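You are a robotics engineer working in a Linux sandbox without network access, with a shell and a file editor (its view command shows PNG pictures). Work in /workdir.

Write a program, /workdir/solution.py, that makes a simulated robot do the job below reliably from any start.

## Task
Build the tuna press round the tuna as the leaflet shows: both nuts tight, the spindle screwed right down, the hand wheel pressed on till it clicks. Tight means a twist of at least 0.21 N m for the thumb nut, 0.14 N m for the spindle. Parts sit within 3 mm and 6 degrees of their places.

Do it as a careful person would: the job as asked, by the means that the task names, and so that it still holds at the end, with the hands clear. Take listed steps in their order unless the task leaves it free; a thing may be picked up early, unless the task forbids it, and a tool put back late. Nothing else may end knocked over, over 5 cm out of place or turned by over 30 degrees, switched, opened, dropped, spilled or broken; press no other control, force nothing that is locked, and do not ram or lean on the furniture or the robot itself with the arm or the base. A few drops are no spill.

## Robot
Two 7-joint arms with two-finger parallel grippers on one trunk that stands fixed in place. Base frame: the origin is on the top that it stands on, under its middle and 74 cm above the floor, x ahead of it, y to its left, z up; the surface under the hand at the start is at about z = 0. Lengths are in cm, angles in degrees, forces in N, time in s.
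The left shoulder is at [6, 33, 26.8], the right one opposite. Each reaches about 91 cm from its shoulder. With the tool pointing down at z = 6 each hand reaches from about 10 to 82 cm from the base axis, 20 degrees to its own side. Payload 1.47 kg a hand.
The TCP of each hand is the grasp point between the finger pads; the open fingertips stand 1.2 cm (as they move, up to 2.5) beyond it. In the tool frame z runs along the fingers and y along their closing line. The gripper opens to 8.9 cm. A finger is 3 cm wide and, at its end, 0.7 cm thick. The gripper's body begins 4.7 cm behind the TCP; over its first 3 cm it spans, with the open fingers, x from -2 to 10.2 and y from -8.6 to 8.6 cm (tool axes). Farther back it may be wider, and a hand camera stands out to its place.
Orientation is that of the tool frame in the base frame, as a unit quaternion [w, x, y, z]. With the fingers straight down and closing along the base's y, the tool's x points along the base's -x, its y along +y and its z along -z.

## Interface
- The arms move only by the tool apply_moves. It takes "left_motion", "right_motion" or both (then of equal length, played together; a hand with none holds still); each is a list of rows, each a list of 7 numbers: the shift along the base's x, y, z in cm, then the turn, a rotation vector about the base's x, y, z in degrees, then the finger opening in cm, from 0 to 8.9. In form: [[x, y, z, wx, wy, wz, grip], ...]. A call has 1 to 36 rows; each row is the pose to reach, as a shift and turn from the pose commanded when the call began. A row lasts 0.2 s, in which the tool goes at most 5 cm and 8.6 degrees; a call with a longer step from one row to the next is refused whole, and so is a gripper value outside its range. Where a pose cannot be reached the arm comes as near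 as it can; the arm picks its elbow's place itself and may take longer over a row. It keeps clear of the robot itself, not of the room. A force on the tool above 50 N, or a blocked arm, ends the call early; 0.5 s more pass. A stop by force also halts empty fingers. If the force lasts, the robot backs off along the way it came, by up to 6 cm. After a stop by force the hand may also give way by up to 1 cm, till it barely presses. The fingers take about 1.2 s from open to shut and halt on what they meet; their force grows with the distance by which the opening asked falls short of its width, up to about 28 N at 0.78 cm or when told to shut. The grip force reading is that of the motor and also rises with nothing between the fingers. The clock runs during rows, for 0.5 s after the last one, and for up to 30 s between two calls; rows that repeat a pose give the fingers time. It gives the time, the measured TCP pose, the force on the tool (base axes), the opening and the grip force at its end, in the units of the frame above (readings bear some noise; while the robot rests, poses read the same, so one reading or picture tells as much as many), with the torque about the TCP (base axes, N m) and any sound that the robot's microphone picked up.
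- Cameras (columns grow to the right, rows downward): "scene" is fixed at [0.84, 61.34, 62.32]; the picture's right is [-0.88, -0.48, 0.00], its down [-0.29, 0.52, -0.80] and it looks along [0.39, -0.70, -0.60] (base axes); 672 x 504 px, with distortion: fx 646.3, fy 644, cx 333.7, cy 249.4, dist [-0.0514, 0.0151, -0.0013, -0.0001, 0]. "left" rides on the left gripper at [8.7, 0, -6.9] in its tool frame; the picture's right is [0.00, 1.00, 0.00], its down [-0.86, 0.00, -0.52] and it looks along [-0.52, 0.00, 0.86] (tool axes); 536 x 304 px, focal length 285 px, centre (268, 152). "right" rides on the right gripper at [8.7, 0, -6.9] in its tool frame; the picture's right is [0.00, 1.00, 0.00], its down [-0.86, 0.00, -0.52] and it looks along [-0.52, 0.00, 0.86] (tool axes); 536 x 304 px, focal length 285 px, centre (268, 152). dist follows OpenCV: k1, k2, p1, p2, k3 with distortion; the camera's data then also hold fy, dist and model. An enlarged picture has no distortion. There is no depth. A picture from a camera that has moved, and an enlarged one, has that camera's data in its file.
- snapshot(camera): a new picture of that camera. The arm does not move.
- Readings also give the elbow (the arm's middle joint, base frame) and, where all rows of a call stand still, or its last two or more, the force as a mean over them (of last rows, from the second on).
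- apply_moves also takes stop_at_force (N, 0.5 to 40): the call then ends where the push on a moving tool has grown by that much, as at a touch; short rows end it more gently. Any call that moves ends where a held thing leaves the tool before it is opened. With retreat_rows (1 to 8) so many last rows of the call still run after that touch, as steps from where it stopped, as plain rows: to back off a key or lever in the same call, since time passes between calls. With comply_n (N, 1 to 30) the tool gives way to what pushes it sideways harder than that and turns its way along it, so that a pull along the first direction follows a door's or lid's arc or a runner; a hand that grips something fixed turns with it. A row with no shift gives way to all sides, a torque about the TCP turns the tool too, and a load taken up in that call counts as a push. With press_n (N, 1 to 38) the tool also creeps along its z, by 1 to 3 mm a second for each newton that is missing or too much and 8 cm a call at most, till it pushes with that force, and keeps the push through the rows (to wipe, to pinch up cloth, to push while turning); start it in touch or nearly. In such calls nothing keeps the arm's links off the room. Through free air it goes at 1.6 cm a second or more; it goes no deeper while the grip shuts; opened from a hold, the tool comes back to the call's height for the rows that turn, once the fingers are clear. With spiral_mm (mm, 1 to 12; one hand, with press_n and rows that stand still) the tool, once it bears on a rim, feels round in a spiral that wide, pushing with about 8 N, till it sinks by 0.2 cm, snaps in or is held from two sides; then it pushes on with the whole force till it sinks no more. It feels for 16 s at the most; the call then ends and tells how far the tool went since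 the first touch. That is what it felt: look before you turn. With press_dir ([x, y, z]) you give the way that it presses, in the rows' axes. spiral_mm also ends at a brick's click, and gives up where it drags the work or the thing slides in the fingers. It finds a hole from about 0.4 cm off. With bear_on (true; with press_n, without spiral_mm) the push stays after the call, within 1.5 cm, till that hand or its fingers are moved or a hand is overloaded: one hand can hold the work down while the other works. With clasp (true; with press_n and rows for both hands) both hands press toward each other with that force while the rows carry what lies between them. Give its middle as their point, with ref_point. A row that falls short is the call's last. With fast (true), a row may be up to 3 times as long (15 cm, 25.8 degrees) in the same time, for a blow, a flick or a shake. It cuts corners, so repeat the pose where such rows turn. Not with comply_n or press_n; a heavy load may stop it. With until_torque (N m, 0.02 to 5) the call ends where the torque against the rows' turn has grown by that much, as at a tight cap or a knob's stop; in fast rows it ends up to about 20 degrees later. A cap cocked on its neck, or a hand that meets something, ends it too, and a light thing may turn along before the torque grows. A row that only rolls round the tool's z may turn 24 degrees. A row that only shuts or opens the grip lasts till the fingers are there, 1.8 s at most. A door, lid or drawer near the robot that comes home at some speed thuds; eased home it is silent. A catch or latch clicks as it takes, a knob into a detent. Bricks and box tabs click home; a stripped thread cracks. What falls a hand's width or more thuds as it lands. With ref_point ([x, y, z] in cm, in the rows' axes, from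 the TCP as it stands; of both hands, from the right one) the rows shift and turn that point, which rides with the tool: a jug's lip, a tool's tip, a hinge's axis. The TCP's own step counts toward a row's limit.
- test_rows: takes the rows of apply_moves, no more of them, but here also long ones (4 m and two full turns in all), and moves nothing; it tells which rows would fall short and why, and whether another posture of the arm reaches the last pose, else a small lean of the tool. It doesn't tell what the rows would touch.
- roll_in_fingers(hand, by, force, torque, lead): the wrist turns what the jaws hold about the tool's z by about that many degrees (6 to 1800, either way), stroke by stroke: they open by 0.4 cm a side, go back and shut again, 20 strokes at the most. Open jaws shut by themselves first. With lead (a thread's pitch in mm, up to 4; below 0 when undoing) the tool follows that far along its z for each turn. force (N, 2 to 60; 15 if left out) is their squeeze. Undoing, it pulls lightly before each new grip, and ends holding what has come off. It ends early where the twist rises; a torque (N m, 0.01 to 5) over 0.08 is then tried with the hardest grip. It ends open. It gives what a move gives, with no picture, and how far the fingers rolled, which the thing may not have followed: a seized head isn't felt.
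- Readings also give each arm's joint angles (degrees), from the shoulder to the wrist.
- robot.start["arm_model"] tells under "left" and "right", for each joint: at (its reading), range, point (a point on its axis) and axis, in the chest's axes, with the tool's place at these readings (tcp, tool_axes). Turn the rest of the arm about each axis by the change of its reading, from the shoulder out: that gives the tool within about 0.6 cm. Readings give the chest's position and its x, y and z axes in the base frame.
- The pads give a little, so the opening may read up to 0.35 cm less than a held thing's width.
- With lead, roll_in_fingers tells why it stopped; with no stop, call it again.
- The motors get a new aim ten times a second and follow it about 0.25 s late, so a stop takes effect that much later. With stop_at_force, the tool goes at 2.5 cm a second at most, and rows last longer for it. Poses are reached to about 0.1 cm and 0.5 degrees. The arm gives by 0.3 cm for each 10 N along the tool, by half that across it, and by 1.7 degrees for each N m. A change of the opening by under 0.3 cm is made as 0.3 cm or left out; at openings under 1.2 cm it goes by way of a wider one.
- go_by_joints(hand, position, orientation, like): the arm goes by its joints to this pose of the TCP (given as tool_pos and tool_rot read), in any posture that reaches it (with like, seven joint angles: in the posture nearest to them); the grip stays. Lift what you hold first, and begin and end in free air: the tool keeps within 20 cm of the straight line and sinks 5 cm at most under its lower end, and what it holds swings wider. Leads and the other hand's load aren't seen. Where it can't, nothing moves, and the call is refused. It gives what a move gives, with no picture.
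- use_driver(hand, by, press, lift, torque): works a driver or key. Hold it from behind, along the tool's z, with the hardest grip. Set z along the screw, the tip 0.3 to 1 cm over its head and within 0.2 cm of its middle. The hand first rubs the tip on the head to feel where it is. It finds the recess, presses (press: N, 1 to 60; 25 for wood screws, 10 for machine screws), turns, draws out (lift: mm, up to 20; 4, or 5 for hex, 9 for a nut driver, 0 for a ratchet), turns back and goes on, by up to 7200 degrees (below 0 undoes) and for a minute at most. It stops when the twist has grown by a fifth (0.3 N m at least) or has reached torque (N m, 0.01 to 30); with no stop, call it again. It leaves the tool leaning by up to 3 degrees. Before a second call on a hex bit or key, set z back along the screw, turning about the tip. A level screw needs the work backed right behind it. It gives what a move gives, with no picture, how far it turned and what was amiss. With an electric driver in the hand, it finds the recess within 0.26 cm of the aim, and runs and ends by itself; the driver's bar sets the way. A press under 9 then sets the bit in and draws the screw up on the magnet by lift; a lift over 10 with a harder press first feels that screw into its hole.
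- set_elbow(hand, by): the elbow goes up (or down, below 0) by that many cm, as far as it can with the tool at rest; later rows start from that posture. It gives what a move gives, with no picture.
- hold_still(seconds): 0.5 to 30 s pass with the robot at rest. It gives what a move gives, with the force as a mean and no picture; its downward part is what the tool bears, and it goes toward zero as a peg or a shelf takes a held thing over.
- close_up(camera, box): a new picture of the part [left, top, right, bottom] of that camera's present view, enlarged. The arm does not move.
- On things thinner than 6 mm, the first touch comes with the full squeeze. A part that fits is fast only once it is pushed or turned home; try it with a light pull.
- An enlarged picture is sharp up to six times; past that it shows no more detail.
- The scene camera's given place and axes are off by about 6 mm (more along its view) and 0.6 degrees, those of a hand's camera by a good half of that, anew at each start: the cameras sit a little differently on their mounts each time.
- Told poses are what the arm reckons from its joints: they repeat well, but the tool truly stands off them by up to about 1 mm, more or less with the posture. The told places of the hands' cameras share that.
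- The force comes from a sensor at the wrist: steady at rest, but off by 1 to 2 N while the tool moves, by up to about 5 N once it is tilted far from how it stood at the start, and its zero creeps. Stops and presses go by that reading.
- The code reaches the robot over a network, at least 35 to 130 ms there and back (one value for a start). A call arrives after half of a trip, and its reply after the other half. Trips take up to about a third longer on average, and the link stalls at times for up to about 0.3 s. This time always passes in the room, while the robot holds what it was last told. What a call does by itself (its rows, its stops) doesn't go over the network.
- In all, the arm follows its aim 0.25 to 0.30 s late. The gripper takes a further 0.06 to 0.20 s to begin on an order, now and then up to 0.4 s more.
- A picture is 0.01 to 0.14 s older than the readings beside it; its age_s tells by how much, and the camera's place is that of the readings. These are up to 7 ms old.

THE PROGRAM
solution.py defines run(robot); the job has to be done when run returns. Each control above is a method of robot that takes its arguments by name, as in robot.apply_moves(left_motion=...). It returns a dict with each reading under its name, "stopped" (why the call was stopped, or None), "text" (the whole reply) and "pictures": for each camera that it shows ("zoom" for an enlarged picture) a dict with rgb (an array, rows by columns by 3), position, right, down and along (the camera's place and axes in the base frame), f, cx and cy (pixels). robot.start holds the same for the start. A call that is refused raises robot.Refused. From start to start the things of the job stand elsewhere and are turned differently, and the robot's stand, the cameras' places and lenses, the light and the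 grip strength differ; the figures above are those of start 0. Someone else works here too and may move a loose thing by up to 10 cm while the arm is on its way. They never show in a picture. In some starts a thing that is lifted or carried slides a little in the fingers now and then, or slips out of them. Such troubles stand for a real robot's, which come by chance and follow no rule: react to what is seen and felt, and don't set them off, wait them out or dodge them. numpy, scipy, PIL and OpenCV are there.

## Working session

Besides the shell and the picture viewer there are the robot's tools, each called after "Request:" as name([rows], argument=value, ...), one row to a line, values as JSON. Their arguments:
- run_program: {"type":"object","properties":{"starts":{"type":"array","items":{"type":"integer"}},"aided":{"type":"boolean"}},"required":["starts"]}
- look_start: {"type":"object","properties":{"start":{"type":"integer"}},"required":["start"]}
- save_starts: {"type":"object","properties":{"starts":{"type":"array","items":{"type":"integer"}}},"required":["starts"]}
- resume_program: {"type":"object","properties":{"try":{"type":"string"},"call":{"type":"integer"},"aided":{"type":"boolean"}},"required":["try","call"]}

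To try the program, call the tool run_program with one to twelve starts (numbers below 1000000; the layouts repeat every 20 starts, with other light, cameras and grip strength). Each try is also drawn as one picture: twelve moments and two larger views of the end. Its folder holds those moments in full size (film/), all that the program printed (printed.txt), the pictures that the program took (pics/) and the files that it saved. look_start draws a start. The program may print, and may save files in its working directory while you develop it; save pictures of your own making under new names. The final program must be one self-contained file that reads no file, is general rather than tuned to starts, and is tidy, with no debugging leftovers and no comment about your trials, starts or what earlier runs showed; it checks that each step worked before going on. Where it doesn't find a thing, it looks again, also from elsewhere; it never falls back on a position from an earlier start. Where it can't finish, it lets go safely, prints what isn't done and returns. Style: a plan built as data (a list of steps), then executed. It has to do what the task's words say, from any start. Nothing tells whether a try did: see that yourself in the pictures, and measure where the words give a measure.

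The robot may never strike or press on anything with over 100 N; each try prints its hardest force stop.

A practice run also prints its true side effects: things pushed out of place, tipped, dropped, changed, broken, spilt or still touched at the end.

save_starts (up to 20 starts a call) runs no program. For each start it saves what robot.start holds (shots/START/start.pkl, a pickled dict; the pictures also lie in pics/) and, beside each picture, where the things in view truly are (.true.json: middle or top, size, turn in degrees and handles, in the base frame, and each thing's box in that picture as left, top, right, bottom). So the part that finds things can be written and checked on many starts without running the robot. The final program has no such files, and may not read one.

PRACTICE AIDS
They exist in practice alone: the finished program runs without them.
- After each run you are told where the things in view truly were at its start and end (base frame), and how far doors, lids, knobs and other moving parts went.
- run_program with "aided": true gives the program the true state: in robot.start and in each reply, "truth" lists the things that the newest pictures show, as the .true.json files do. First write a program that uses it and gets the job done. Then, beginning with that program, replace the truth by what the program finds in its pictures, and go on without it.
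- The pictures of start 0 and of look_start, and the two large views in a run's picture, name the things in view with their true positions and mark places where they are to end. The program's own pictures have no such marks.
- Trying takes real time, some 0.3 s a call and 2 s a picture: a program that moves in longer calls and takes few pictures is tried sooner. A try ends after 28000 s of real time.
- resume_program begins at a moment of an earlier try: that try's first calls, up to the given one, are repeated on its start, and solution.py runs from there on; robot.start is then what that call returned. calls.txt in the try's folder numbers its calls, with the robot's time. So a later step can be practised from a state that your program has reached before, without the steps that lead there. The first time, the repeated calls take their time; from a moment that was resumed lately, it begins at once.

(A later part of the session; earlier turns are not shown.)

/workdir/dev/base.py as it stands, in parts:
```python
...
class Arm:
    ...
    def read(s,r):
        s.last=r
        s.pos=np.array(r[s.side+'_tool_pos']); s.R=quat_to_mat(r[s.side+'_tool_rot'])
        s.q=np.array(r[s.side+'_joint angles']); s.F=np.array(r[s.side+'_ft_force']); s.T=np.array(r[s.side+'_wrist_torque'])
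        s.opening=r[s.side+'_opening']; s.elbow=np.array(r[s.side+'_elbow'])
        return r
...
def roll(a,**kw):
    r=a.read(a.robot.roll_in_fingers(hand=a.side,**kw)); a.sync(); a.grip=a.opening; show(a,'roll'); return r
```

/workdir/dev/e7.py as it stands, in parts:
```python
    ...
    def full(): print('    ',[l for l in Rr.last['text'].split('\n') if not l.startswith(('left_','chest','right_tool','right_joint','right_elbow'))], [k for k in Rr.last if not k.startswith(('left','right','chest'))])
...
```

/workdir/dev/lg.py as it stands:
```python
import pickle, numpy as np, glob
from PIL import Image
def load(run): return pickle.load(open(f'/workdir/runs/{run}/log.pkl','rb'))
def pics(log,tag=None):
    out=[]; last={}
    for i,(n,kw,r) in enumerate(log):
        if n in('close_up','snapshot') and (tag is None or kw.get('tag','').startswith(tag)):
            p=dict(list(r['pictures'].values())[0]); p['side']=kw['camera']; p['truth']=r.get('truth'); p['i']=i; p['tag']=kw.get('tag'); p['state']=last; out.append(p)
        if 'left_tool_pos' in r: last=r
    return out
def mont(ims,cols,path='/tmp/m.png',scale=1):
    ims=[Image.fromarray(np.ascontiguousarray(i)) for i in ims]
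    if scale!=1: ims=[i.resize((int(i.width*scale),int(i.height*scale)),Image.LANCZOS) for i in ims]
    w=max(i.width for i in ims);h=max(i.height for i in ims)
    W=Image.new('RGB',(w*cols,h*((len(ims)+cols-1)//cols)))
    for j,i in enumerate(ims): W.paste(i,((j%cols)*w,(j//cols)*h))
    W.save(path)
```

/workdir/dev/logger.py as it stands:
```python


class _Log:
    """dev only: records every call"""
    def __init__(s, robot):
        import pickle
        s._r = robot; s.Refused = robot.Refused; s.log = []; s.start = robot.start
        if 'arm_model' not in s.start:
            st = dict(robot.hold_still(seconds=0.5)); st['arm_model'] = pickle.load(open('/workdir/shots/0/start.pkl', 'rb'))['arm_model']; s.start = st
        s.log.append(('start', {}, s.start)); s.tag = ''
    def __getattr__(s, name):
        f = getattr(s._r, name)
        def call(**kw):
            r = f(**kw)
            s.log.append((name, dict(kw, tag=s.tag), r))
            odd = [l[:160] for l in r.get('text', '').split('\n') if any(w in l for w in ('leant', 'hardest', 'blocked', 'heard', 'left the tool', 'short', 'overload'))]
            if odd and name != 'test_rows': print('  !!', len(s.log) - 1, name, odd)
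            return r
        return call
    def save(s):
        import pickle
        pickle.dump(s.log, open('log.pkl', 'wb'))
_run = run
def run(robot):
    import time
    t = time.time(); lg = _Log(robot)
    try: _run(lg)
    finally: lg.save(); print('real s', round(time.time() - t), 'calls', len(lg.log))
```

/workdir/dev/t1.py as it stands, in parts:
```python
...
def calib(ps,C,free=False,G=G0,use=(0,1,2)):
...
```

View /tmp/m.png

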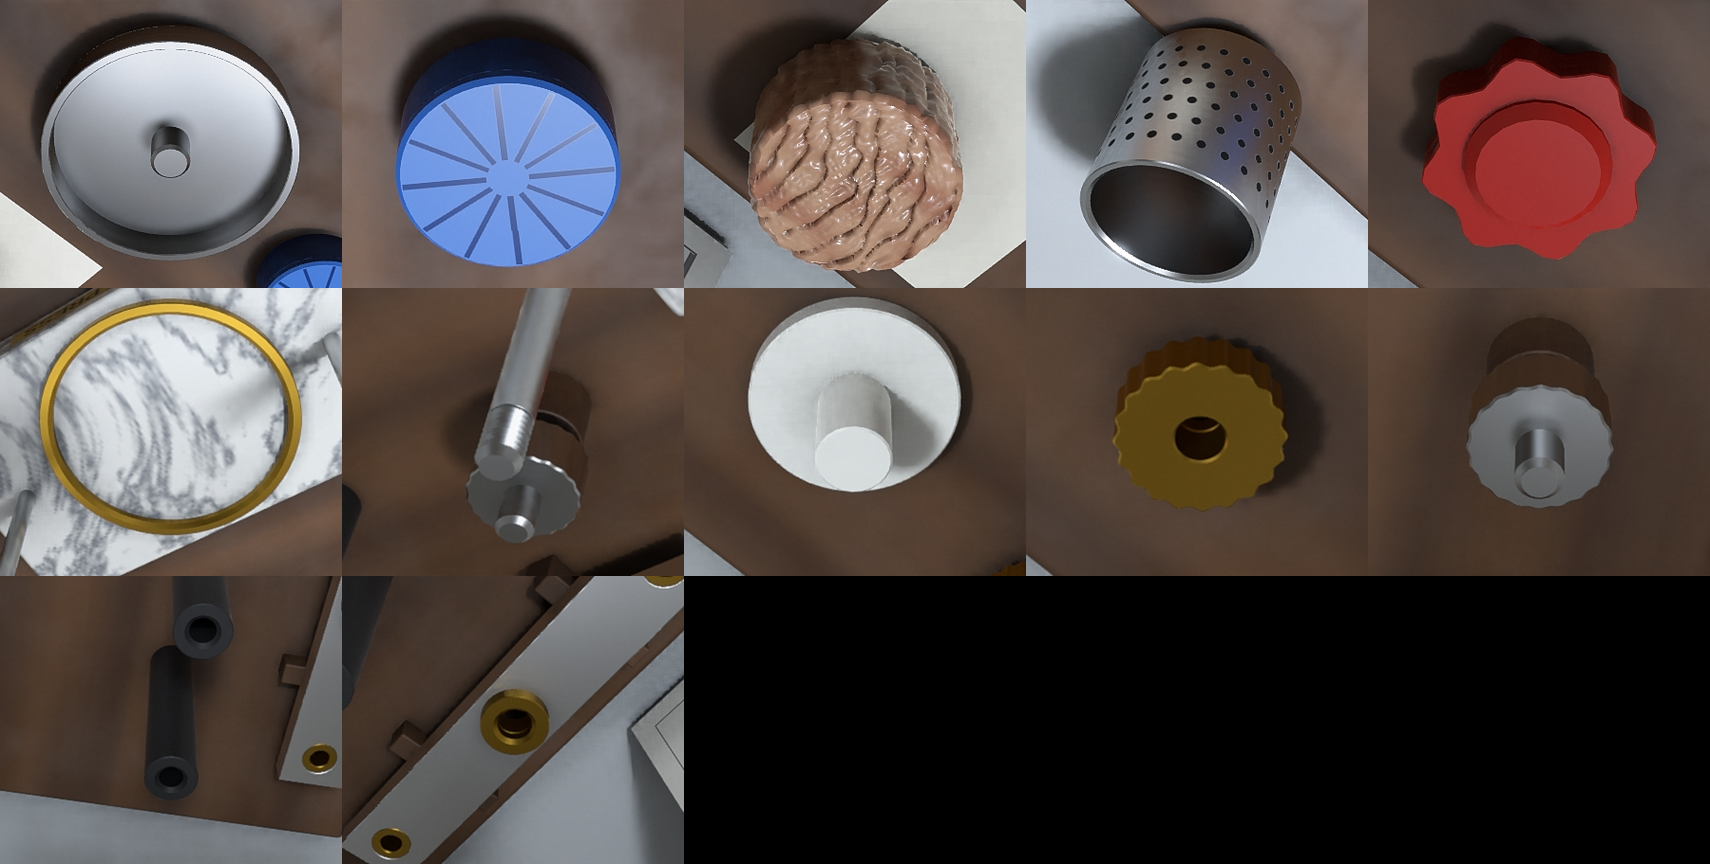

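```bash
cd /workdir
python3 - <<'E'
import sys,json; sys.path.insert(0,'dev')
from lg import *
import cv2
# pixel convention: snapshot vs zoom from same pose
d='runs/005_start1/pics/'
a=np.array(Image.open(d+'018_right.png').convert('L'),np.float32); ja=json.load(open(d+'018_right.json'))
for z in('019_zoom','020_zoom'):
    b=np.array(Image.open(d+z+'.png').convert('L'),np.float32); jb=json.load(open(d+z+'.json'))
    print({k:jb[k] for k in jb if k in('f','cx','cy','position')},ja['f'],ja['cx'],ja['cy'],ja['position'],b.shape)
    s=ja['f']/jb['f']
    M=np.array([[s,0,ja['cx']-.5-s*(jb['cx']-.5)],[0,s,ja['cy']-.5-s*(jb['cy']-.5)]],np.float32)
    M0=M.copy()
    try:
        c,M=cv2.findTransformECC(cv2.GaussianBlur(b,(0,0),.5/s),a,M,cv2.MOTION_AFFINE,(3,100,1e-6),None,1)
        print(c,(M-M0)@[268,152,1],M[0,0]/s)
    except Exception as e: print(e)
for s in range(20):
    st=pickle.load(open(f'shots/{s}/start.pkl','rb'))
    print(s,st['left_tool_pos'],st['right_tool_pos'],np.round(st['chest position'],2),end=' | ' if s%2==0 else '\n')
E
```

```text
{'position': [16.67, 0.28, 35.97], 'f': 823.9, 'cx': 266.6, 'cy': 199.8} 284.6 268.0 152.0 [16.67, 0.27, 35.95] (304, 536)
0.9931234781437659 [0.13613872 0.78848275] 0.99994564
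{'position': [16.67, 0.28, 35.97], 'f': 1765.4, 'cx': 689.9, 'cy': -248.2} 284.6 268.0 152.0 [16.67, 0.27, 35.95] (304, 536)
0.9751975951580957 [0.39985623 1.28006574] 0.998581
0 [32.0, 2.58, 37.04] [43.93, -44.0, 27.6] [-1.000e-02  0.000e+00  2.678e+01] | 1 [38.89, 4.84, 31.37] [36.44, -28.54, 34.56] [-0.   -0.   26.79]
2 [37.82, 10.22, 34.69] [35.83, -16.0, 35.54] [-2.000e-02 -0.000e+00  2.679e+01] | 3 [38.22, 8.56, 31.4] [34.12, -19.19, 36.23] [-1.000e-02  0.000e+00  2.679e+01]
4 [42.46, 18.39, 28.71] [42.75, -17.66, 28.7] [-0.000e+00 -1.000e-02  2.681e+01] | 5 [35.67, 16.22, 32.97] [34.07, -19.1, 35.59] [-0.000e+00 -2.000e-02  2.681e+01]
6 [38.45, 7.52, 31.83] [38.08, -26.2, 28.67] [ 0.  -0.  26.8] | 7 [38.63, 6.47, 28.12] [35.78, -29.25, 33.32] [-1.000e-02  0.000e+00  2.679e+01]
8 [31.68, 4.71, 37.05] [35.65, -29.48, 36.94] [-0.000e+00  1.000e-02  2.681e+01] | 9 [38.63, 6.48, 33.37] [48.56, -39.09, 27.07] [-1.000e-02  0.000e+00  2.678e+01]
10 [37.4, 11.32, 32.95] [41.25, -27.31, 28.57] [-1.000e-02  0.000e+00  2.679e+01] | 11 [37.88, 10.02, 34.03] [33.6, -20.19, 36.91] [1.00e-02 0.00e+00 2.68e+01]
12 [36.15, 15.08, 36.35] [44.11, -14.03, 27.1] [1.000e-02 0.000e+00 2.683e+01] | 13 [34.52, 18.5, 34.53] [36.44, -14.24, 34.19] [ 0.   -0.   26.81]
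14 [41.77, 19.89, 27.0] [40.48, -22.4, 30.56] [-0.   0.  26.8] | 15 [36.75, 13.53, 31.08] [35.54, -16.36, 34.33] [1.00e-02 1.00e-02 2.68e+01]
16 [36.82, 13.32, 33.38] [35.25, -17.06, 33.7] [-0.   0.  26.8] | 17 [46.29, -1.17, 28.99] [35.77, -39.68, 32.46] [ 1.00e-02 -1.00e-02  2.68e+01]
18 [38.59, 6.64, 32.26] [38.65, -25.38, 29.79] [-1.00e-02 -0.00e+00  2.68e+01] | 19 [37.45, 11.41, 29.7] [36.76, -28.1, 35.38] [0.000e+00 1.000e-02 2.679e+01]
```

```bash
mkdir -p /workdir/src && cd /workdir && cat > src/a_geom.py <<'E'
"""Builds the tuna press round the tuna, in the order of the leaflet.

Lengths are in cm, angles in degrees, forces in N. Parts are found in the pictures of the hand
cameras by matching the outlines of simple solid models; the same models keep the hands clear.
"""
from dataclasses import dataclass, field, replace

import cv2
import numpy as np
from scipy.optimize import least_squares
from scipy.spatial.transform import Rotation

UP = np.array([0.0, 0.0, 1.0])


class Trouble(Exception):
    """A step did not work out as it should."""


# ---------------------------------------------------------------------------- geometry

def unit(v):
    v = np.asarray(v, float)
    return v / np.maximum(np.linalg.norm(v, axis=-1, keepdims=True), 1e-9)


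def heading(yaw):
    return np.array([np.cos(np.radians(yaw)), np.sin(np.radians(yaw)), 0.0])


def bearing(v):
    return np.degrees(np.arctan2(v[1], v[0]))


def wrap(angle):
    return (angle + 180.0) % 360.0 - 180.0


def turn(rotvec):
    return Rotation.from_rotvec(np.asarray(rotvec, float), degrees=True).as_matrix()


def rotvec(matrix):
    return Rotation.from_matrix(matrix).as_rotvec(degrees=True)


def angle_between(a, b):
    return np.degrees(np.arccos(np.clip(unit(a) @ unit(b), -1.0, 1.0)))


def swing(a, b):
    """The smallest rotation that takes direction a to direction b."""
    return turn(unit(np.cross(a, b)) * angle_between(a, b))


def pointing_down(yaw, tilt=0.0):
    """Tool axes with the camera's side toward yaw; a positive tilt lifts that side."""
    x = heading(yaw)
    return np.column_stack([x, np.cross(-UP, x), -UP]) @ turn([0.0, tilt, 0.0])


@dataclass(frozen=True)
class Pose:
    pos: np.ndarray
    rot: np.ndarray = field(default_factory=lambda: np.eye(3))

    def to_world(self, points):
        return np.asarray(points, float) @ self.rot.T + self.pos

    def to_local(self, points):
        return (np.asarray(points, float) - self.pos) @ self.rot

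    def __matmul__(self, other):
        return Pose(self.to_world(other.pos), self.rot @ other.rot)

    def inverse(self):
        return Pose(-self.pos @ self.rot, self.rot.T)

    def shifted(self, by):
        return Pose(self.pos + by, self.rot)

    @property
    def axis(self):
        return self.rot[:, 2]

    @property
    def yaw(self):
        return bearing(self.rot[:, 0])

    @property
    def lean(self):
        return angle_between(self.axis, UP)


def at(x, y, z, yaw=0.0):
    return Pose(np.array([x, y, z], float), turn(yaw * UP))


@dataclass(frozen=True)
class Tube:
    """A cylinder along z, with a bore if inner > 0 and a wavy outside if it has lobes."""
    outer: float
    z0: float
    z1: float
    inner: float = 0.0
    x: float = 0.0
    y: float = 0.0
    lobes: int = 0
    wave: float = 0.0
    weight: float = 1.0

    def distance(self, p):
        r = np.hypot(p[..., 0] - self.x, p[..., 1] - self.y)
        across = r - self.outer + self.wave
        if self.inner:
            across = np.maximum(across, self.inner - r)
        along = np.maximum(self.z0 - p[..., 2], p[..., 2] - self.z1)
        outside = np.hypot(np.maximum(across, 0), np.maximum(along, 0))
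        return outside + np.minimum(np.maximum(across, along), 0)

    def rim(self, radius, z, wave=0.0):
        a = np.linspace(0, 2 * np.pi, int(np.clip(20 * radius, 16, 72)), endpoint=False)
        out = np.column_stack([np.cos(a), np.sin(a), 0 * a])
        r = radius - wave + wave * np.cos(self.lobes * a)
        slope = -wave * self.lobes * np.sin(self.lobes * a)
        tangent = unit(r[:, None] * np.cross(UP, out) + slope[:, None] * out)
        return r[:, None] * out + [self.x, self.y, z], tangent

    def edges(self, eye):
        """Points, tangents and weight of each edge that may show from eye."""
        middle = (self.z0 + self.z1) / 2
        rims = [(self.outer, self.wave)] + [(self.inner, 0.0)] * (self.inner > 0)
        for z in (self.z0, self.z1):
            near = (z - middle) * (eye[2] - middle) > 0
            for radius, wave in rims:
                yield *self.rim(radius, z, wave), self.weight * (1.0 if near else 0.3)
        toward = eye[:2] - [self.x, self.y]
        radius = self.outer - self.wave
        if np.hypot(*toward) > 1.5 * radius:
            z = np.linspace(self.z0, self.z1, int(np.clip(4 * (self.z1 - self.z0), 4, 20)))[1:-1]
            for side in (-1, 1):
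                a = bearing(toward) + side * np.degrees(np.arccos(radius / np.hypot(*toward)))
                foot = radius * heading(a) + [self.x, self.y, 0]
                yield foot + z[:, None] * UP, np.tile(UP, (len(z), 1)), self.weight * 0.5

    def skin(self, step):
        """Points on the surface, about step apart."""
        rings = [(r, z) for z in (self.z0, self.z1)
                 for r in spread(self.inner, self.outer - self.wave, step)]
        rings += [(self.outer - self.wave, z) for z in spread(self.z0, self.z1, step)]
        return np.array([r * heading(a) + [self.x, self.y, z] for r, z in rings
                         for a in np.linspace(0, 360, int(6 + 6 * r / step), endpoint=False)])


@dataclass(frozen=True)
class Box:
    low: tuple
    high: tuple
    weight: float = 1.0

    def distance(self, p):
        d = np.maximum(np.subtract(self.low, p), p - self.high)
        return np.linalg.norm(np.maximum(d, 0), axis=-1) + np.minimum(d.max(-1), 0)

    def edges(self, eye):
        (x0, y0, z0), (x1, y1, z1) = self.low, self.high
        for z in (z0, z1):
            near = (2 * z - z0 - z1) * (2 * eye[2] - z0 - z1) > 0
            corners = np.array([[x0, y0, z], [x1, y0, z], [x1, y1, z], [x0, y1, z]])
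            for a, b in zip(corners, np.roll(corners, 1, axis=0)):
                s = spread(0, 1, 0.6 / np.linalg.norm(b - a))[:, None]
                yield a + s * (b - a), unit(b - a) + 0 * s, self.weight * (1.0 if near else 0.3)

    def skin(self, step):
        faces = []
        for k in range(3):
            ticks = [spread(a, b, step) for a, b in zip(self.low, self.high)]
            ticks[k] = [self.low[k], self.high[k]]
            faces.append(np.stack(np.meshgrid(*ticks), -1).reshape(-1, 3))
        return np.vstack(faces)


def spread(a, b, step):
    """The middles of equal pieces of a..b that are about step long."""
    n = max(1, round((b - a) / step))
    return a + (b - a) * (np.arange(n) + 0.5) / n


def distance(solids, points):
    return np.min([solid.distance(points) for solid in solids], axis=0)


def in_sight(solids, points, eye):
    """Which of the points the solids do not hide from eye."""
    steps = np.r_[np.arange(0.15, 2, 0.15), np.arange(2, 16, 0.4)]
    rays = points[:, None] + steps[:, None] * unit(eye - points)[:, None]
    return distance(solids, rays).min(1) > -0.015
E
cat > src/b_parts.py <<'E'


# ---------------------------------------------------------------------------- the parts

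@dataclass(frozen=True)
class Part:
    """A kind of part. Its frame has its origin under its foot and z along its axis."""
    name: str
    solids: tuple
    paint: str

    @property
    def height(self):
        return max(s.z1 for s in self.solids if isinstance(s, Tube))

    @property
    def radius(self):
        return max(s.outer for s in self.solids if isinstance(s, Tube))


DISH = Part("drip dish", (Tube(5.2, 0, 2.0, inner=4.9), Tube(4.9, 0, 0.4, weight=0.4), Tube(0.8, 0.4, 2.0)), "metal")
BLOCK = Part("drain block", (Tube(2.65, 0, 2.1),), "blue")
TUNA = Part("tuna", (Tube(2.5, 0, 3.0),), "flesh")
SLEEVE = Part("sleeve", (Tube(3.05, 0, 6.4, inner=2.75),), "metal")
PLUNGER = Part("plunger", (Tube(2.65, 0, 0.6), Tube(0.9, 0.6, 3.4)), "white")
SPACER = Part("spacer", (Tube(1.0, 0, 9.3, inner=0.5),), "black")
BRIDGE = Part("bridge", (Box((-9.5, -1.6, 0), (9.5, 1.6, 1.2)), Tube(1.3, 1.2, 1.8, inner=0.7),
                         Tube(0.85, 1.2, 1.22, inner=0.45, x=8), Tube(0.85, 1.2, 1.22, inner=0.45, x=-8)), "metal")
NUT = Part("thumb nut", (Tube(1.46, 0, 1.5, inner=0.45),), "brass")
SPINDLE = Part("spindle", (Tube(0.6, 0, 2.1), Tube(1.47, 2.1, 3.7), Tube(0.5, 3.7, 4.8)), "metal")
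WHEEL = Part("hand wheel", (Tube(2.9, 0, 1.3, lobes=8, wave=0.25), Tube(1.6, 1.3, 1.7, weight=0.4)), "red")
RING = Part("brass ring", (Tube(5.9, 0, 0.5, inner=5.35),), "brass")
E
cat > src/c_vision.py <<'E'


# ---------------------------------------------------------------------------- seeing

def ramp(value, low, high):
    return np.clip((value - low) / (high - low), 0.0, 1.0)


def sample(image, uv):
    flat = uv.reshape(-1, 2).astype(np.float32)
    padded = np.resize(flat, (len(flat) // 1000 + 1, 1000, 2))
    values = cv2.remap(image, padded, None, cv2.INTER_LINEAR, borderMode=cv2.BORDER_CONSTANT)
    return values.reshape(-1, *image.shape[2:])[:len(flat)].reshape(uv.shape[:-1] + image.shape[2:])


class View:
    """A picture with its camera. mount corrects the told camera pose, tint the colour cast."""

    def __init__(self, picture, mount=np.zeros(6), tint=np.ones(3)):
        self.image = np.asarray(picture["rgb"], np.float32) / np.float32(tint)
        self.size = np.array(self.image.shape[1::-1])
        self.f = picture["f"]
        self.centre = np.array([picture["cx"], picture["cy"]]) - 0.5
        self.told = Pose(np.array(picture["position"], float),
                         np.array([picture["right"], picture["down"], picture["along"]], float).T)
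        self.smooth = cv2.GaussianBlur(self.image, (0, 0), 0.8)
        self.fields = {}
        self.correct(mount)

    def correct(self, mount):
        self.camera = self.told @ Pose(mount[:3], turn(mount[3:]))

    def project(self, points):
        q = self.camera.to_local(points)
        return self.centre + self.f * q[..., :2] / np.maximum(q[..., 2:], 1.0)

    def on_plane(self, uv, z):
        rays = np.insert((np.asarray(uv) - self.centre) / self.f, 2, 1.0, axis=-1) @ self.camera.rot.T
        return self.camera.pos + rays * (z - self.camera.pos[2]) / rays[..., 2:]

    def shows(self, uv, border=3):
        return np.all((uv > border) & (uv < self.size - 1 - border), axis=-1)

    def scale(self, point):
        """Pixels to the centimetre at that point."""
        return self.f / max(self.camera.to_local(point)[2], 1.0)

    def grain(self, blur):
        """The direction of the edges, as a doubled angle, with a length of up to one."""
        blur = round(max(blur, 1.0), 1)
        if blur not in self.fields:
            image = np.log(cv2.GaussianBlur(self.image, (0, 0), 0.7 * blur) + 25)
            gx, gy = (cv2.Sobel(image, -1, *d) * blur / 8 for d in ((1, 0), (0, 1)))
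            tensor = np.dstack([(gx * gx - gy * gy).mean(2), (2 * gx * gy).mean(2), (gx * gx + gy * gy).mean(2)])
            tensor = cv2.GaussianBlur(tensor, (0, 0), 0.5 * blur)
            strength = np.sqrt(tensor[..., 2:])
            self.fields[blur] = tensor[..., :2] / (strength + 1e-4) / (strength + 0.035)
        return self.fields[blur]

    def paint(self, name):
        """How well each pixel fits that colour, from 0 to 1."""
        if name not in self.fields:
            r, g, b = np.log(self.smooth + 6).transpose(2, 0, 1)
            grey = ramp(np.abs(r - b), 0.32, 0.16)
            self.fields[name] = {
                "blue": lambda: ramp(b - r, 0.3, 0.5),
                "red": lambda: ramp(r - g, 0.5, 0.7) * ramp(g - b, 0.3, 0.15),
                "brass": lambda: ramp(g - b, 0.45, 0.75),
                "flesh": lambda: ramp(r - b, 0.2, 0.35) * ramp(g - b, 0.6, 0.45) * ramp(r - g, 0.6, 0.45) * ramp(r, 4.6, 5.0),
                "white": lambda: grey * ramp(g, 4.5, 4.9),
                "black": lambda: ramp(np.abs(r - b), 0.4, 0.2) * ramp(g, 4.8, 4.4),
                "metal": lambda: 0.5 + 0.5 * grey,
            }[name]().astype(np.float32)
        return self.fields[name]


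def outline(part, pose, view, screens=()):
    """The part's edges that show in the view: points, tangents and weights, in its own frame."""
    eye = pose.to_local(view.camera.pos)
    edges = [edge for solid in part.solids for edge in solid.edges(eye)]
    points, tangents = (np.vstack([edge[k] for edge in edges]) for k in (0, 1))
    weights = np.concatenate([np.full(len(edge[0]), edge[2]) for edge in edges])
    keep = in_sight(part.solids, points, eye) & (weights > 0)
    for solids, where in screens:
        keep &= in_sight(solids, where.to_local(pose.to_world(points)), where.to_local(view.camera.pos))
    return points[keep], tangents[keep], weights[keep]


def normals(view, points, tangents):
    along = unit(view.project(points + 0.01 * tangents) - view.project(points))
    return np.stack([along[..., 1], -along[..., 0]], -1)


def likeness(view, part, pose, shifts, blur, screens=()):
    """How much the view looks like the part at pose, for each of the shifts: from 0 to 1."""
    points, tangents, weights = outline(part, pose, view, screens)
    if not len(points):
        return np.zeros(len(shifts))
    points = pose.to_world(points)
    n = normals(view, points, tangents @ pose.rot.T)
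    doubled = np.column_stack([n[:, 0] ** 2 - n[:, 1] ** 2, 2 * n[:, 0] * n[:, 1]])
    uv = view.project(points + shifts[:, None])
    grain = sample(view.grain(blur * view.scale(pose.pos)), uv)
    edge_score = (grain * doubled).sum(-1) @ weights / weights.sum()

    eye = pose.to_local(view.camera.pos)
    skin = np.vstack([solid.skin(part.radius / 3) for solid in part.solids])
    skin = skin[in_sight(part.solids, skin, eye) & (distance(part.solids, skin + 0.1 * pose.rot[2]) > 0.03)]
    uv = view.project(pose.to_world(skin) + shifts[:, None])
    return np.maximum(edge_score, 0) * sample(view.paint(part.paint), uv).mean(1)


def trace(view, points, tangents, reach):
    """Looks across each edge point for the picture's own edge: its place, normal and strength."""
    uv, n = view.project(points), normals(view, points, tangents)
    s = np.arange(-reach - 1.0, reach + 1.01, 0.5)
    across = uv[:, None] + s[:, None] * n[:, None]
    along = (n @ [[0, 1], [-1, 0]])[:, None]
    profile = np.mean([sample(view.smooth, across + k * along) for k in (-1.5, 0, 1.5)], axis=0)
    slope = np.linalg.norm(profile[:, 2:] - profile[:, :-2], axis=2)
    before, here, after = slope[:, :-2], slope[:, 1:-1], slope[:, 2:]
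    peaks = here * (here >= before) * (here > after)
    k = np.argmax(peaks * np.exp(-(s[2:-2] / reach) ** 2), axis=1)
    i = np.arange(len(k))
    a, b, c = before[i, k], here[i, k], after[i, k]
    offset = s[2:-2][k] + 0.25 * (a - c) / np.minimum(a - 2 * b + c, -1e-3) * (peaks[i, k] > 0)
    strength = ramp(peaks[i, k], 2.0, 12.0) * view.shows(uv, reach + 3)
    return uv + offset[:, None] * n, n, strength


def fit(views, part, pose_of, start, reaches, screens=(), prior=0.01):
    """Fits the parameters of pose_of so that the part's edges lie on those in the views."""
    x = np.array(start, float)
    for reach in reaches:
        pose, found = pose_of(x), []
        for view in views:
            points, tangents, weights = outline(part, pose, view, screens)
            scale = view.scale(pose.to_world(part.height * UP))
            uv, n, strength = trace(view, pose.to_world(points), tangents @ pose.rot.T, max(2.0, reach * scale))
            found.append((view, points, uv, n, weights * strength, scale))

        def misfit(x):
            pose = pose_of(x)
            errors = [np.sum((view.project(pose.to_world(points)) - uv) * n, 1) / scale / reach
                      for view, points, uv, n, _, scale in found]
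            weights = np.concatenate([item[4] for item in found])
            errors = np.concatenate(errors)
            robust = np.sign(errors) * np.sqrt(weights * np.log1p((errors / 0.4) ** 2))
            return np.r_[robust, prior * (x - start)]

        x = least_squares(misfit, x, method="lm", max_nfev=60).x
    return x
E
cat > dev/lib.py <<'E'
import sys; sys.path.insert(0,'/workdir/dev')
import glob as _g
for _f in sorted(_g.glob('/workdir/src/*.py')): exec(compile(open(_f).read(),_f,'exec'))
from lg import *
np.set_printoptions(suppress=True,linewidth=200,precision=2)
NAMES={'drip dish':DISH,'drain block':BLOCK,'cake of tuna':TUNA,'perforated sleeve':SLEEVE,'plunger':PLUNGER,'bridge bar':BRIDGE,'spacer tube':SPACER,'thumb nut':NUT,'spindle':SPINDLE,'hand wheel':WHEEL}
def draw(view,items,scale=1,screens=()):
    im=cv2.resize(np.clip(view.image,0,255).astype(np.uint8),None,fx=scale,fy=scale,interpolation=cv2.INTER_CUBIC)
    for part,pose in items:
        p,t,w=outline(part,pose,view,screens)
        for (u,v),k in zip((view.project(pose.to_world(p))+.5)*scale-.5,w):
            if abs(u)<5000 and abs(v)<5000: cv2.circle(im,(int(round(u)),int(round(v))),1,(0,255,0) if k>=.9 else (255,0,255),-1)
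    return im
E
cat > dev/t2.py <<'E'
from lib import *
import json
from t1 import calib
l=load('012_start1'); T=l[0][2]['truth']; C=[t['centre'] for t in T if 'plinth' in t['name']][0][:2]
M={s:calib([p for p in pics(l,'calib') if p['side']==s],np.array(C),True)[0][:6] for s in('left','right')}
exec(open('/workdir/dev/lib.py').read())
def pic(n):
    j=json.load(open(f'/workdir/runs/005_start1/pics/{n:03d}_zoom.json')); j['rgb']=np.array(Image.open(f'/workdir/runs/005_start1/pics/{n:03d}_zoom.png').convert('RGB')); return j
ims=[]
for n,name,side in((5,'drip dish','left'),(7,'drain block','left'),(9,'cake of tuna','left'),(11,'perforated sleeve','left'),(14,'hand wheel','left'),(22,'plunger','right'),(24,'thumb nut','right'),(27,'spindle','right'),(29,'spacer tube','right'),(31,'bridge bar','right')):
    v=View(pic(n),M[side]); part=NAMES[name]
    t=min([t for t in T if t['name']==name],key=lambda t:np.linalg.norm(v.project(np.array(t['centre']))-[268,152]))
    c=t['centre']; z=t['foot_top_z'][0]
    if t['tilt']:
        po=lambda x:Pose(x[:3],turn([x[3]*10,x[4]*10,0])); x0=[c[0]-1,c[1],1,0,1.8]
    else: po=lambda x:at(x[0],x[1],z,x[2]*10); x0=[c[0],c[1],t['yaw']/10]
    x=fit([v],part,po,x0,(.5,.3,.2,.1,.1)); print(name,x,c,likeness(v,part,po(x),np.zeros((1,3)),.08))
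    ims.append(draw(v,[(part,po(x))],1.5)[:,150:654])
mont(ims,4,scale=.95)
E
cd dev && python3 t2.py
```

```text
drip dish [34.91 11.92 -9.89] [35.0, 12.0, 2.2] [0.73]
drain block [35.72 22.22  1.31] [35.7, 22.2, 2.3] [0.81]
cake of tuna [47.15  9.06 -4.49] [47.3, 9.1, 2.7] [0.46]
perforated sleeve [51.15 21.26  0.87  0.01  2.34] [52.3, 21.0, 4.1] [0.71]
hand wheel [ 45.01 -16.95  -6.75] [45.3, -16.9, 2.1] [0.32]
plunger [ 27.53 -26.98  -1.96] [27.5, -26.9, 2.9] [0.77]
thumb nut [ 26.03 -41.03  -4.75] [25.9, -41.0, 2.0] [0.71]
spindle [ 40.01 -24.92  -9.59] [40.0, -25.0, 3.6] [0.56]
spacer tube [ 40.11 -39.    -7.89] [40.0, -39.0, 5.9] [0.67]
bridge bar [ 47.57 -33.45  -9.  ] [47.5, -33.5, 3.3] [0.42]
```

View /tmp/m.png

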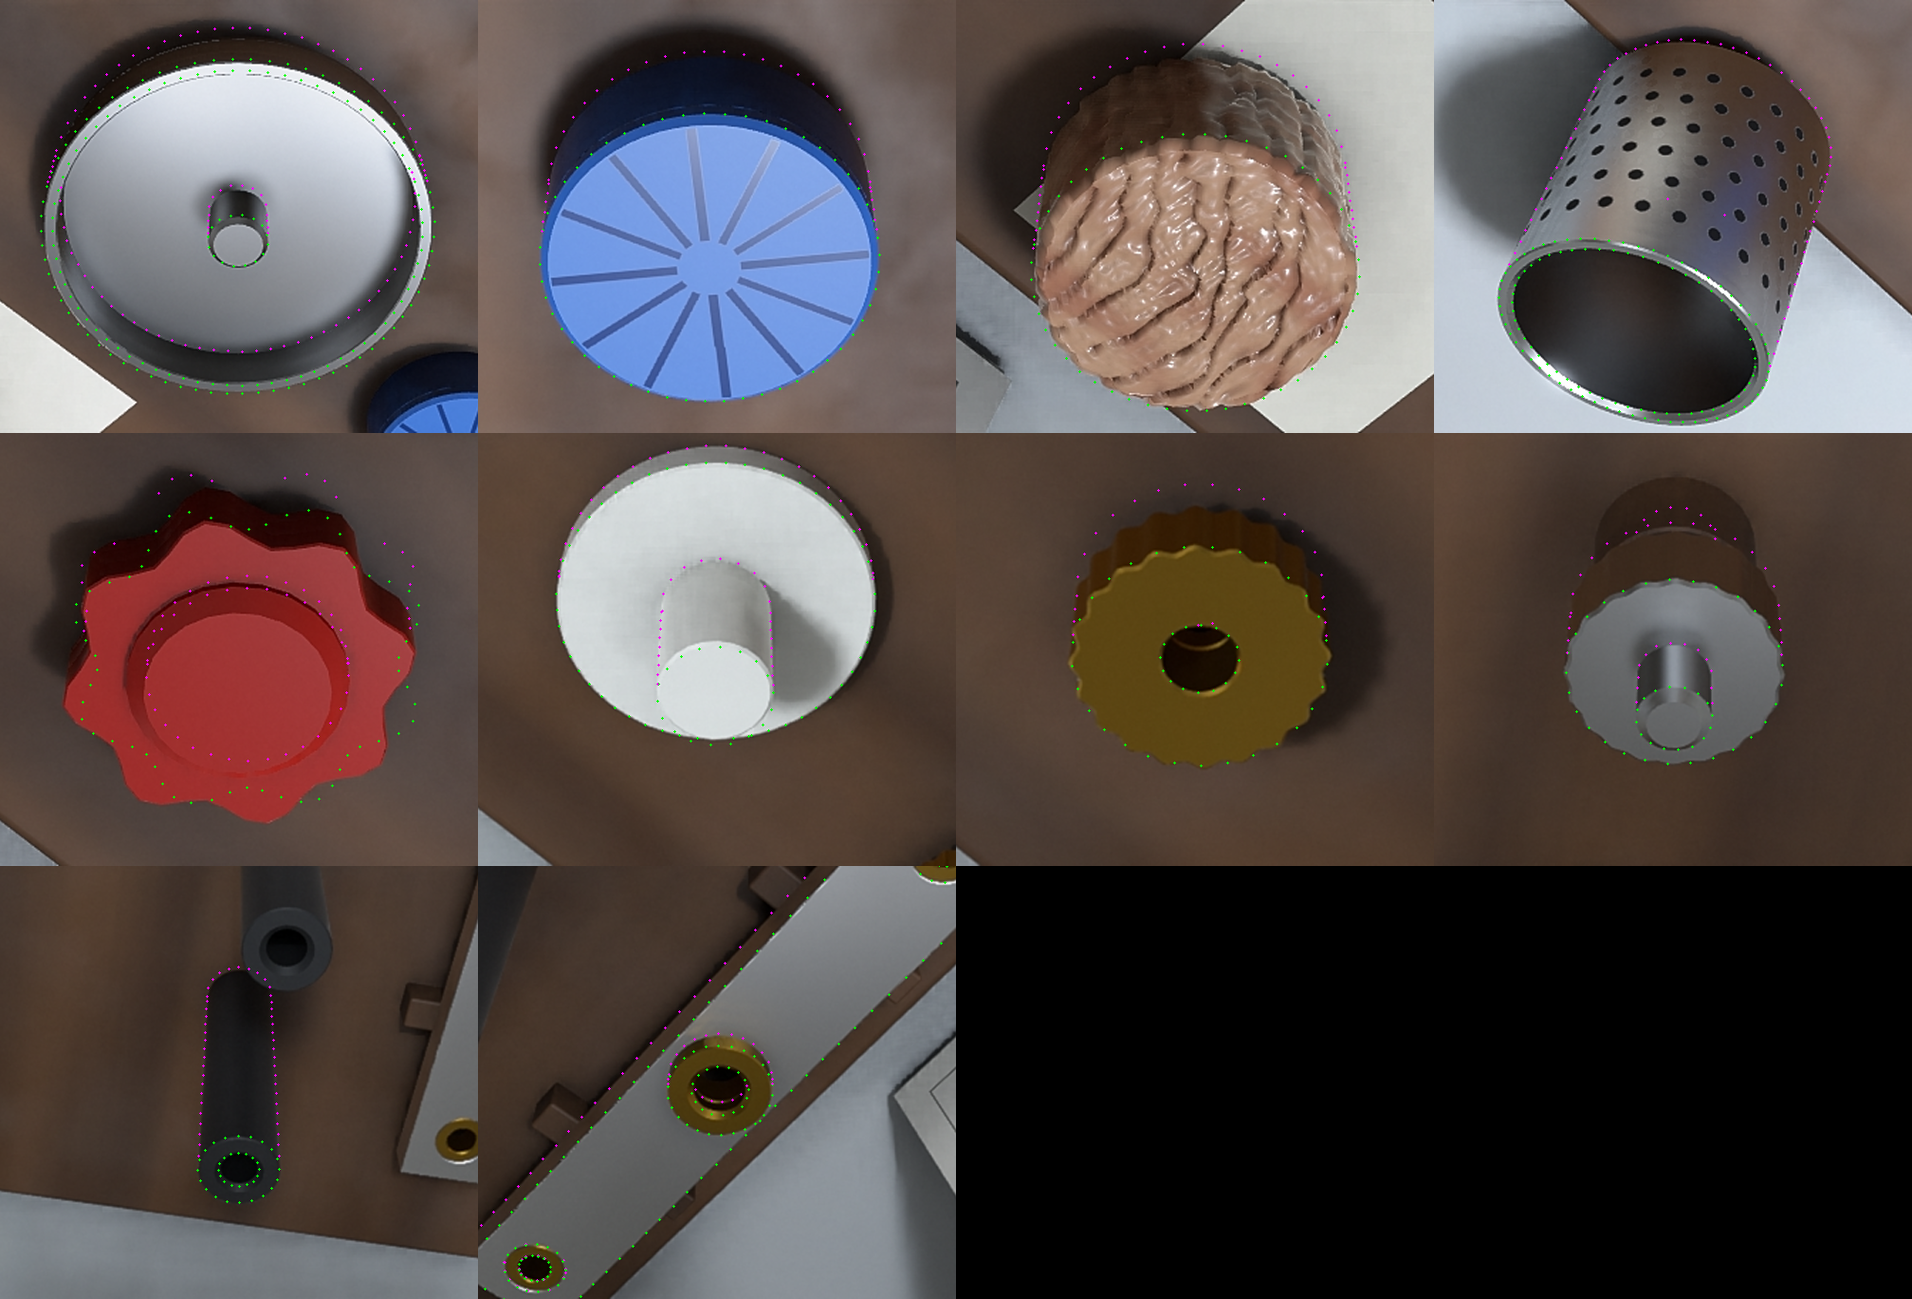

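```bash
cd /workdir && cat > src/d_arm.py <<'E'


# ---------------------------------------------------------------------------- the arms

WIDE_OPEN = 8.9
CAMERA_IN_TOOL = np.array([8.7, 0.0, -6.9])


def fingertips(opening):
    """How far the fingertips stand beyond the TCP; they swing on links 5.5 cm long."""
    return np.sqrt(5.5 ** 2 - (opening / 2 - 0.9) ** 2) - 3.0


class Arm:
    """One arm with its hand and camera: what it last read, and the moves that it can make."""

    def __init__(self, robot, side):
        self.robot, self.side = robot, side
        start = robot.start
        chest = Pose(np.array(start["chest position"]), np.array(start["chest axes"]).T)
        model = start["arm_model"][side]
        self.zero, self.limits = np.array(model["at"]), np.array(model["range"])
        self.pivots = chest.to_world(model["point"])
        self.axes = unit(model["axis"]) @ chest.rot.T
        self.tool = chest @ Pose(np.array(model["tcp"]), Rotation.from_matrix(np.array(model["tool_axes"]).T).as_matrix())
        self.read(start)
        self.aim, self.grip = self.pose, min(self.opening, WIDE_OPEN)
        self.mount, self.tint = np.zeros(6), np.ones(3)

    def read(self, reply):
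        w, x, y, z = reply[f"{self.side}_tool_rot"]
        self.pose = Pose(np.array(reply[f"{self.side}_tool_pos"]), Rotation.from_quat([x, y, z, w]).as_matrix())
        self.joints = np.array(reply[f"{self.side}_joint angles"])
        self.force = np.array(reply[f"{self.side}_ft_force"])
        self.torque = np.array(reply[f"{self.side}_wrist_torque"])
        self.opening = reply[f"{self.side}_opening"]
        return reply

    def chain(self, joints):
        """The tool's pose at these joint angles, and the pivots and axes of the joints."""
        frame, pivots, axes = Pose(np.zeros(3)), [], []
        for pivot, axis, rot in zip(self.pivots, self.axes, turn(self.axes * (joints - self.zero)[:, None])):
            pivots.append(frame.to_world(pivot))
            axes.append(frame.rot @ axis)
            frame = frame @ Pose(pivot - rot @ pivot, rot)
        return frame @ self.tool, np.array(pivots), np.array(axes)

    def posture(self, pose):
        """Joint angles for the pose with the elbow straight above the arm's line, or None."""
        sense = np.sign(self.axes[0][2])
        azimuth = bearing(pose.pos - 20 * pose.axis - self.pivots[0])
        upright = swing(pose.axis, -UP) @ pose.rot
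        joints = np.array([azimuth * sense, -10, 0, 115, 0, 75, wrap((azimuth - bearing(upright[:, 0])) * sense)])
        free = [0, 1, 3, 4, 5, 6]
        for _ in range(40):
            tool, pivots, axes = self.chain(joints)
            error = np.r_[pose.pos - tool.pos, 20 * np.radians(rotvec(pose.rot @ tool.rot.T))]
            if np.linalg.norm(error) < 0.02:
                inside = np.all((joints > self.limits[:, 0] + 4) & (joints < self.limits[:, 1] - 4))
                return joints if inside else None
            jacobian = np.hstack([np.cross(axes, tool.pos - pivots), 20 * axes])[free].T
            change = np.degrees(np.linalg.solve(jacobian.T @ jacobian + np.eye(6), jacobian.T @ error))
            joints[free] += change * min(1.0, 20 / np.abs(change).max())
        return None

    def swing_to(self, pose):
        """Goes to the pose by the joints, which also brings the elbow in."""
        joints = self.posture(pose)
        if joints is None:
            raise Trouble(f"the {self.side} hand does not reach {pose.pos.round(1)}")
        x, y, z, w = Rotation.from_matrix(pose.rot).as_quat().tolist()
        reply = self.read(self.robot.go_by_joints(hand=self.side, position=pose.pos.tolist(),
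                                                  orientation=[w, x, y, z], like=joints.tolist()))
        self.aim = self.pose if reply["stopped"] else pose
        return reply

    def move(self, pose=None, grip=None, step=4.0, rest=0, **options):
        """Goes straight to the pose, step cm a row, and stays there for rest more rows."""
        pose = pose or self.aim
        self.grip = self.grip if grip is None else float(np.clip(grip, 0, WIDE_OPEN))
        while True:
            way = np.r_[pose.pos - self.aim.pos, rotvec(pose.rot @ self.aim.rot.T)]
            count = int(max(1, np.ceil(np.linalg.norm(way[:3]) / step), np.ceil(np.linalg.norm(way[3:]) / 8)))
            shares = np.arange(1, min(count, 36 - rest) + 1) / count
            rows = [[*(way * share).tolist(), self.grip] for share in np.r_[shares, [shares[-1]] * rest]]
            reply = self.read(self.robot.apply_moves(**{f"{self.side}_motion": rows}, **options))
            done = way * shares[-1]
            self.aim = self.pose if reply["stopped"] else Pose(self.aim.pos + done[:3], turn(done[3:]) @ self.aim.rot)
            if reply["stopped"] or shares[-1] == 1:
                return reply

    def wait(self, seconds=0.5):
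        return self.read(self.robot.hold_still(seconds=seconds))

    def picture(self, box):
        return self.robot.close_up(camera=self.side, box=[int(v) for v in box])["pictures"]["zoom"]
E
cat > dev/build.sh <<'E'
#!/bin/bash
# build.sh [extra dev files...]
cd /workdir; cat src/*.py "$@" > solution.py; python3 -m py_compile solution.py
E
chmod +x dev/build.sh
cat > dev/e9.py <<'E'

def cam_pose(c,yaw,tilt):
    R=pointing_down(yaw,tilt); return Pose(np.array(c,float)-R@CAMERA_IN_TOOL,R)
def zoom(a,P,size):
    v=Pose(CAMERA_IN_TOOL,np.array([[0,1,0],[-.856,0,-.517],[-.517,0,.856]]).T); q=(a.pose@v).to_local(P); u=268+284.6*q[0]/q[2]; w=152+284.6*q[1]/q[2]; h=max(26,284.6*size/q[2]/2)
    return a.picture([max(0,u-h*1.76),max(0,w-h),min(536,u+h*1.76),min(304,w+h)])
def run(robot):
    L=Arm(robot,'left'); R=Arm(robot,'right')
    T={t['name']:np.array(t['centre']) for t in robot.start['truth']}
    C=T['press plinth'][:2]; C3=np.r_[C,0]
    def survey(a,y):
        a.swing_to(cam_pose([C[0]+8,C[1]+y,44],-90,21)); a.wait(); robot.tag='survey'; a.picture([86,0,450,206])
    survey(R,-38); survey(L,38); survey(L,19); survey(L,0)
    robot.tag='settle'; L.swing_to(Pose(C3+[0,0,25],pointing_down(-90)))
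    for i in range(3): L.picture([86,0,450,206])
    robot.snapshot(camera='left'); L.picture([0,0,536,304])
    def calib(a,views):
        for dy,z,yaw in views:
            a.swing_to(Pose(C3+[0,dy,z],pointing_down(yaw))); a.wait(); robot.tag='calib'
            a.picture([86,0,450,206] if z>25 else [0,0,536,304])
    calib(L,[(0,30,45),(0,30,-135),(0,20,-135),(0,20,45),(8,20,-45),(-8,20,-45),(-8,20,-135),(8,20,90),(0,21,-45)])
    L.swing_to(Pose(np.array([34,36,32.]),pointing_down(-90)))
    survey(R,-19)
    calib(R,[(0,30,-45),(0,30,135),(0,20,135),(0,20,-45),(-8,20,45),(8,20,45),(8,20,135),(-8,20,-90),(0,21,45)])
    robot.tag='spindle'; P=T['spindle']
    for yaw,z in((-30,14),(-120,14),(60,22)):
        R.swing_to(Pose(P*[1,1,0]+[0,0,26],pointing_down(yaw)))
        if np.linalg.norm(P[:2]-C-[0,-8])<13 or yaw<0 and z<20: z=22
        R.move(Pose(P*[1,1,0]+[0,0,z],pointing_down(yaw)),rest=2); zoom(R,P,9); R.move(R.aim.shifted([0,0,26-z]))
E
dev/build.sh dev/e9.py dev/logger.py && python3 - <<'E'
import sys; sys.path.insert(0,'dev')
from lib import *
import time
class Rb: start=pickle.load(open('shots/3/start.pkl','rb'))
for s in('left','right'):
    a=Arm(Rb,s); print(a.limits.T, a.chain(a.joints)[0].pos-a.pose.pos); print(a.chain(a.joints)[1])
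    t=time.time()
    for yaw,tilt in((0,0),(135,0),(-135,0),(-90,21),(0,60),(180,-45),(180,45),(90,45)): print(yaw,tilt,a.posture(Pose(np.array([31,-3,20.]),pointing_down(yaw,tilt))))
    print(time.time()-t)
E
```

```text
[[-175. -116. -175.   -3. -175.  -95. -175.]
 [ 175.  118.  175.  181.  175.  178.  175.]] [-0.03  0.   -0.03]
[[ 5.98 33.   26.79]
 [ 5.98 33.   26.79]
 [ 0.98 38.5  55.13]
 [ 4.98 35.37 56.45]
 [32.35 13.37 56.06]
 [32.35 13.37 56.06]
 [38.21  8.56 46.35]]
0 0 [ 55.24  -4.08   0.   126.32  -0.    57.77  55.21]
135 0 [  55.22   -4.1     0.    126.33   -0.     57.77 -169.81]
-135 0 [ 55.23  -4.11   0.   126.35  -0.    57.77 -79.8 ]
-90 21 [ 50.87 -13.95   0.   142.02  21.87  37.4  -54.93]
0 60 [ 78.6   -6.48   0.   143.73 -75.89  61.08 130.51]
180 -45 [ 71.57 -10.43   0.   142.13 -60.53  50.4  -66.83]
180 45 [  39.86   22.08    0.     97.35   27.16   97.21 -145.78]
90 45 [ 65.58  29.36   0.    85.5  -17.79 106.66 156.92]
0.011310577392578125
[[-175. -116. -175.   -3. -175.  -95. -175.]
 [ 175.  118.  175.  181.  175.  178.  175.]] [ 0.   -0.02 -0.05]
[[  6.   -33.    26.79]
 [  6.   -33.    26.79]
 [ -1.87 -48.32  50.5 ]
 [  1.87 -45.9   53.29]
 [ 28.51 -24.32  60.85]
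 [ 28.51 -24.32  60.85]
 [ 34.13 -19.21  51.16]]
0 0 [ 50.16 -13.26   0.   135.72   0.    57.54  50.18]
135 0 [ 50.18 -13.25   0.   135.71   0.    57.54 -84.81]
-135 0 None
-90 21 [ 56.81   0.49   0.   119.87 -11.58  77.7  151.1 ]
0 60 [ 75.91 -18.19   0.   155.1  -77.4   59.4  129.66]
180 -45 [ 67.61 -22.19   0.   153.12 -61.3   48.19 -69.6 ]
180 45 [  34.83   15.36    0.    106.55   24.02   96.82 -150.76]
90 45 [  38.01  -26.94    0.    158.     66.08   37.54 -102.9 ]
0.01545095443725586
```

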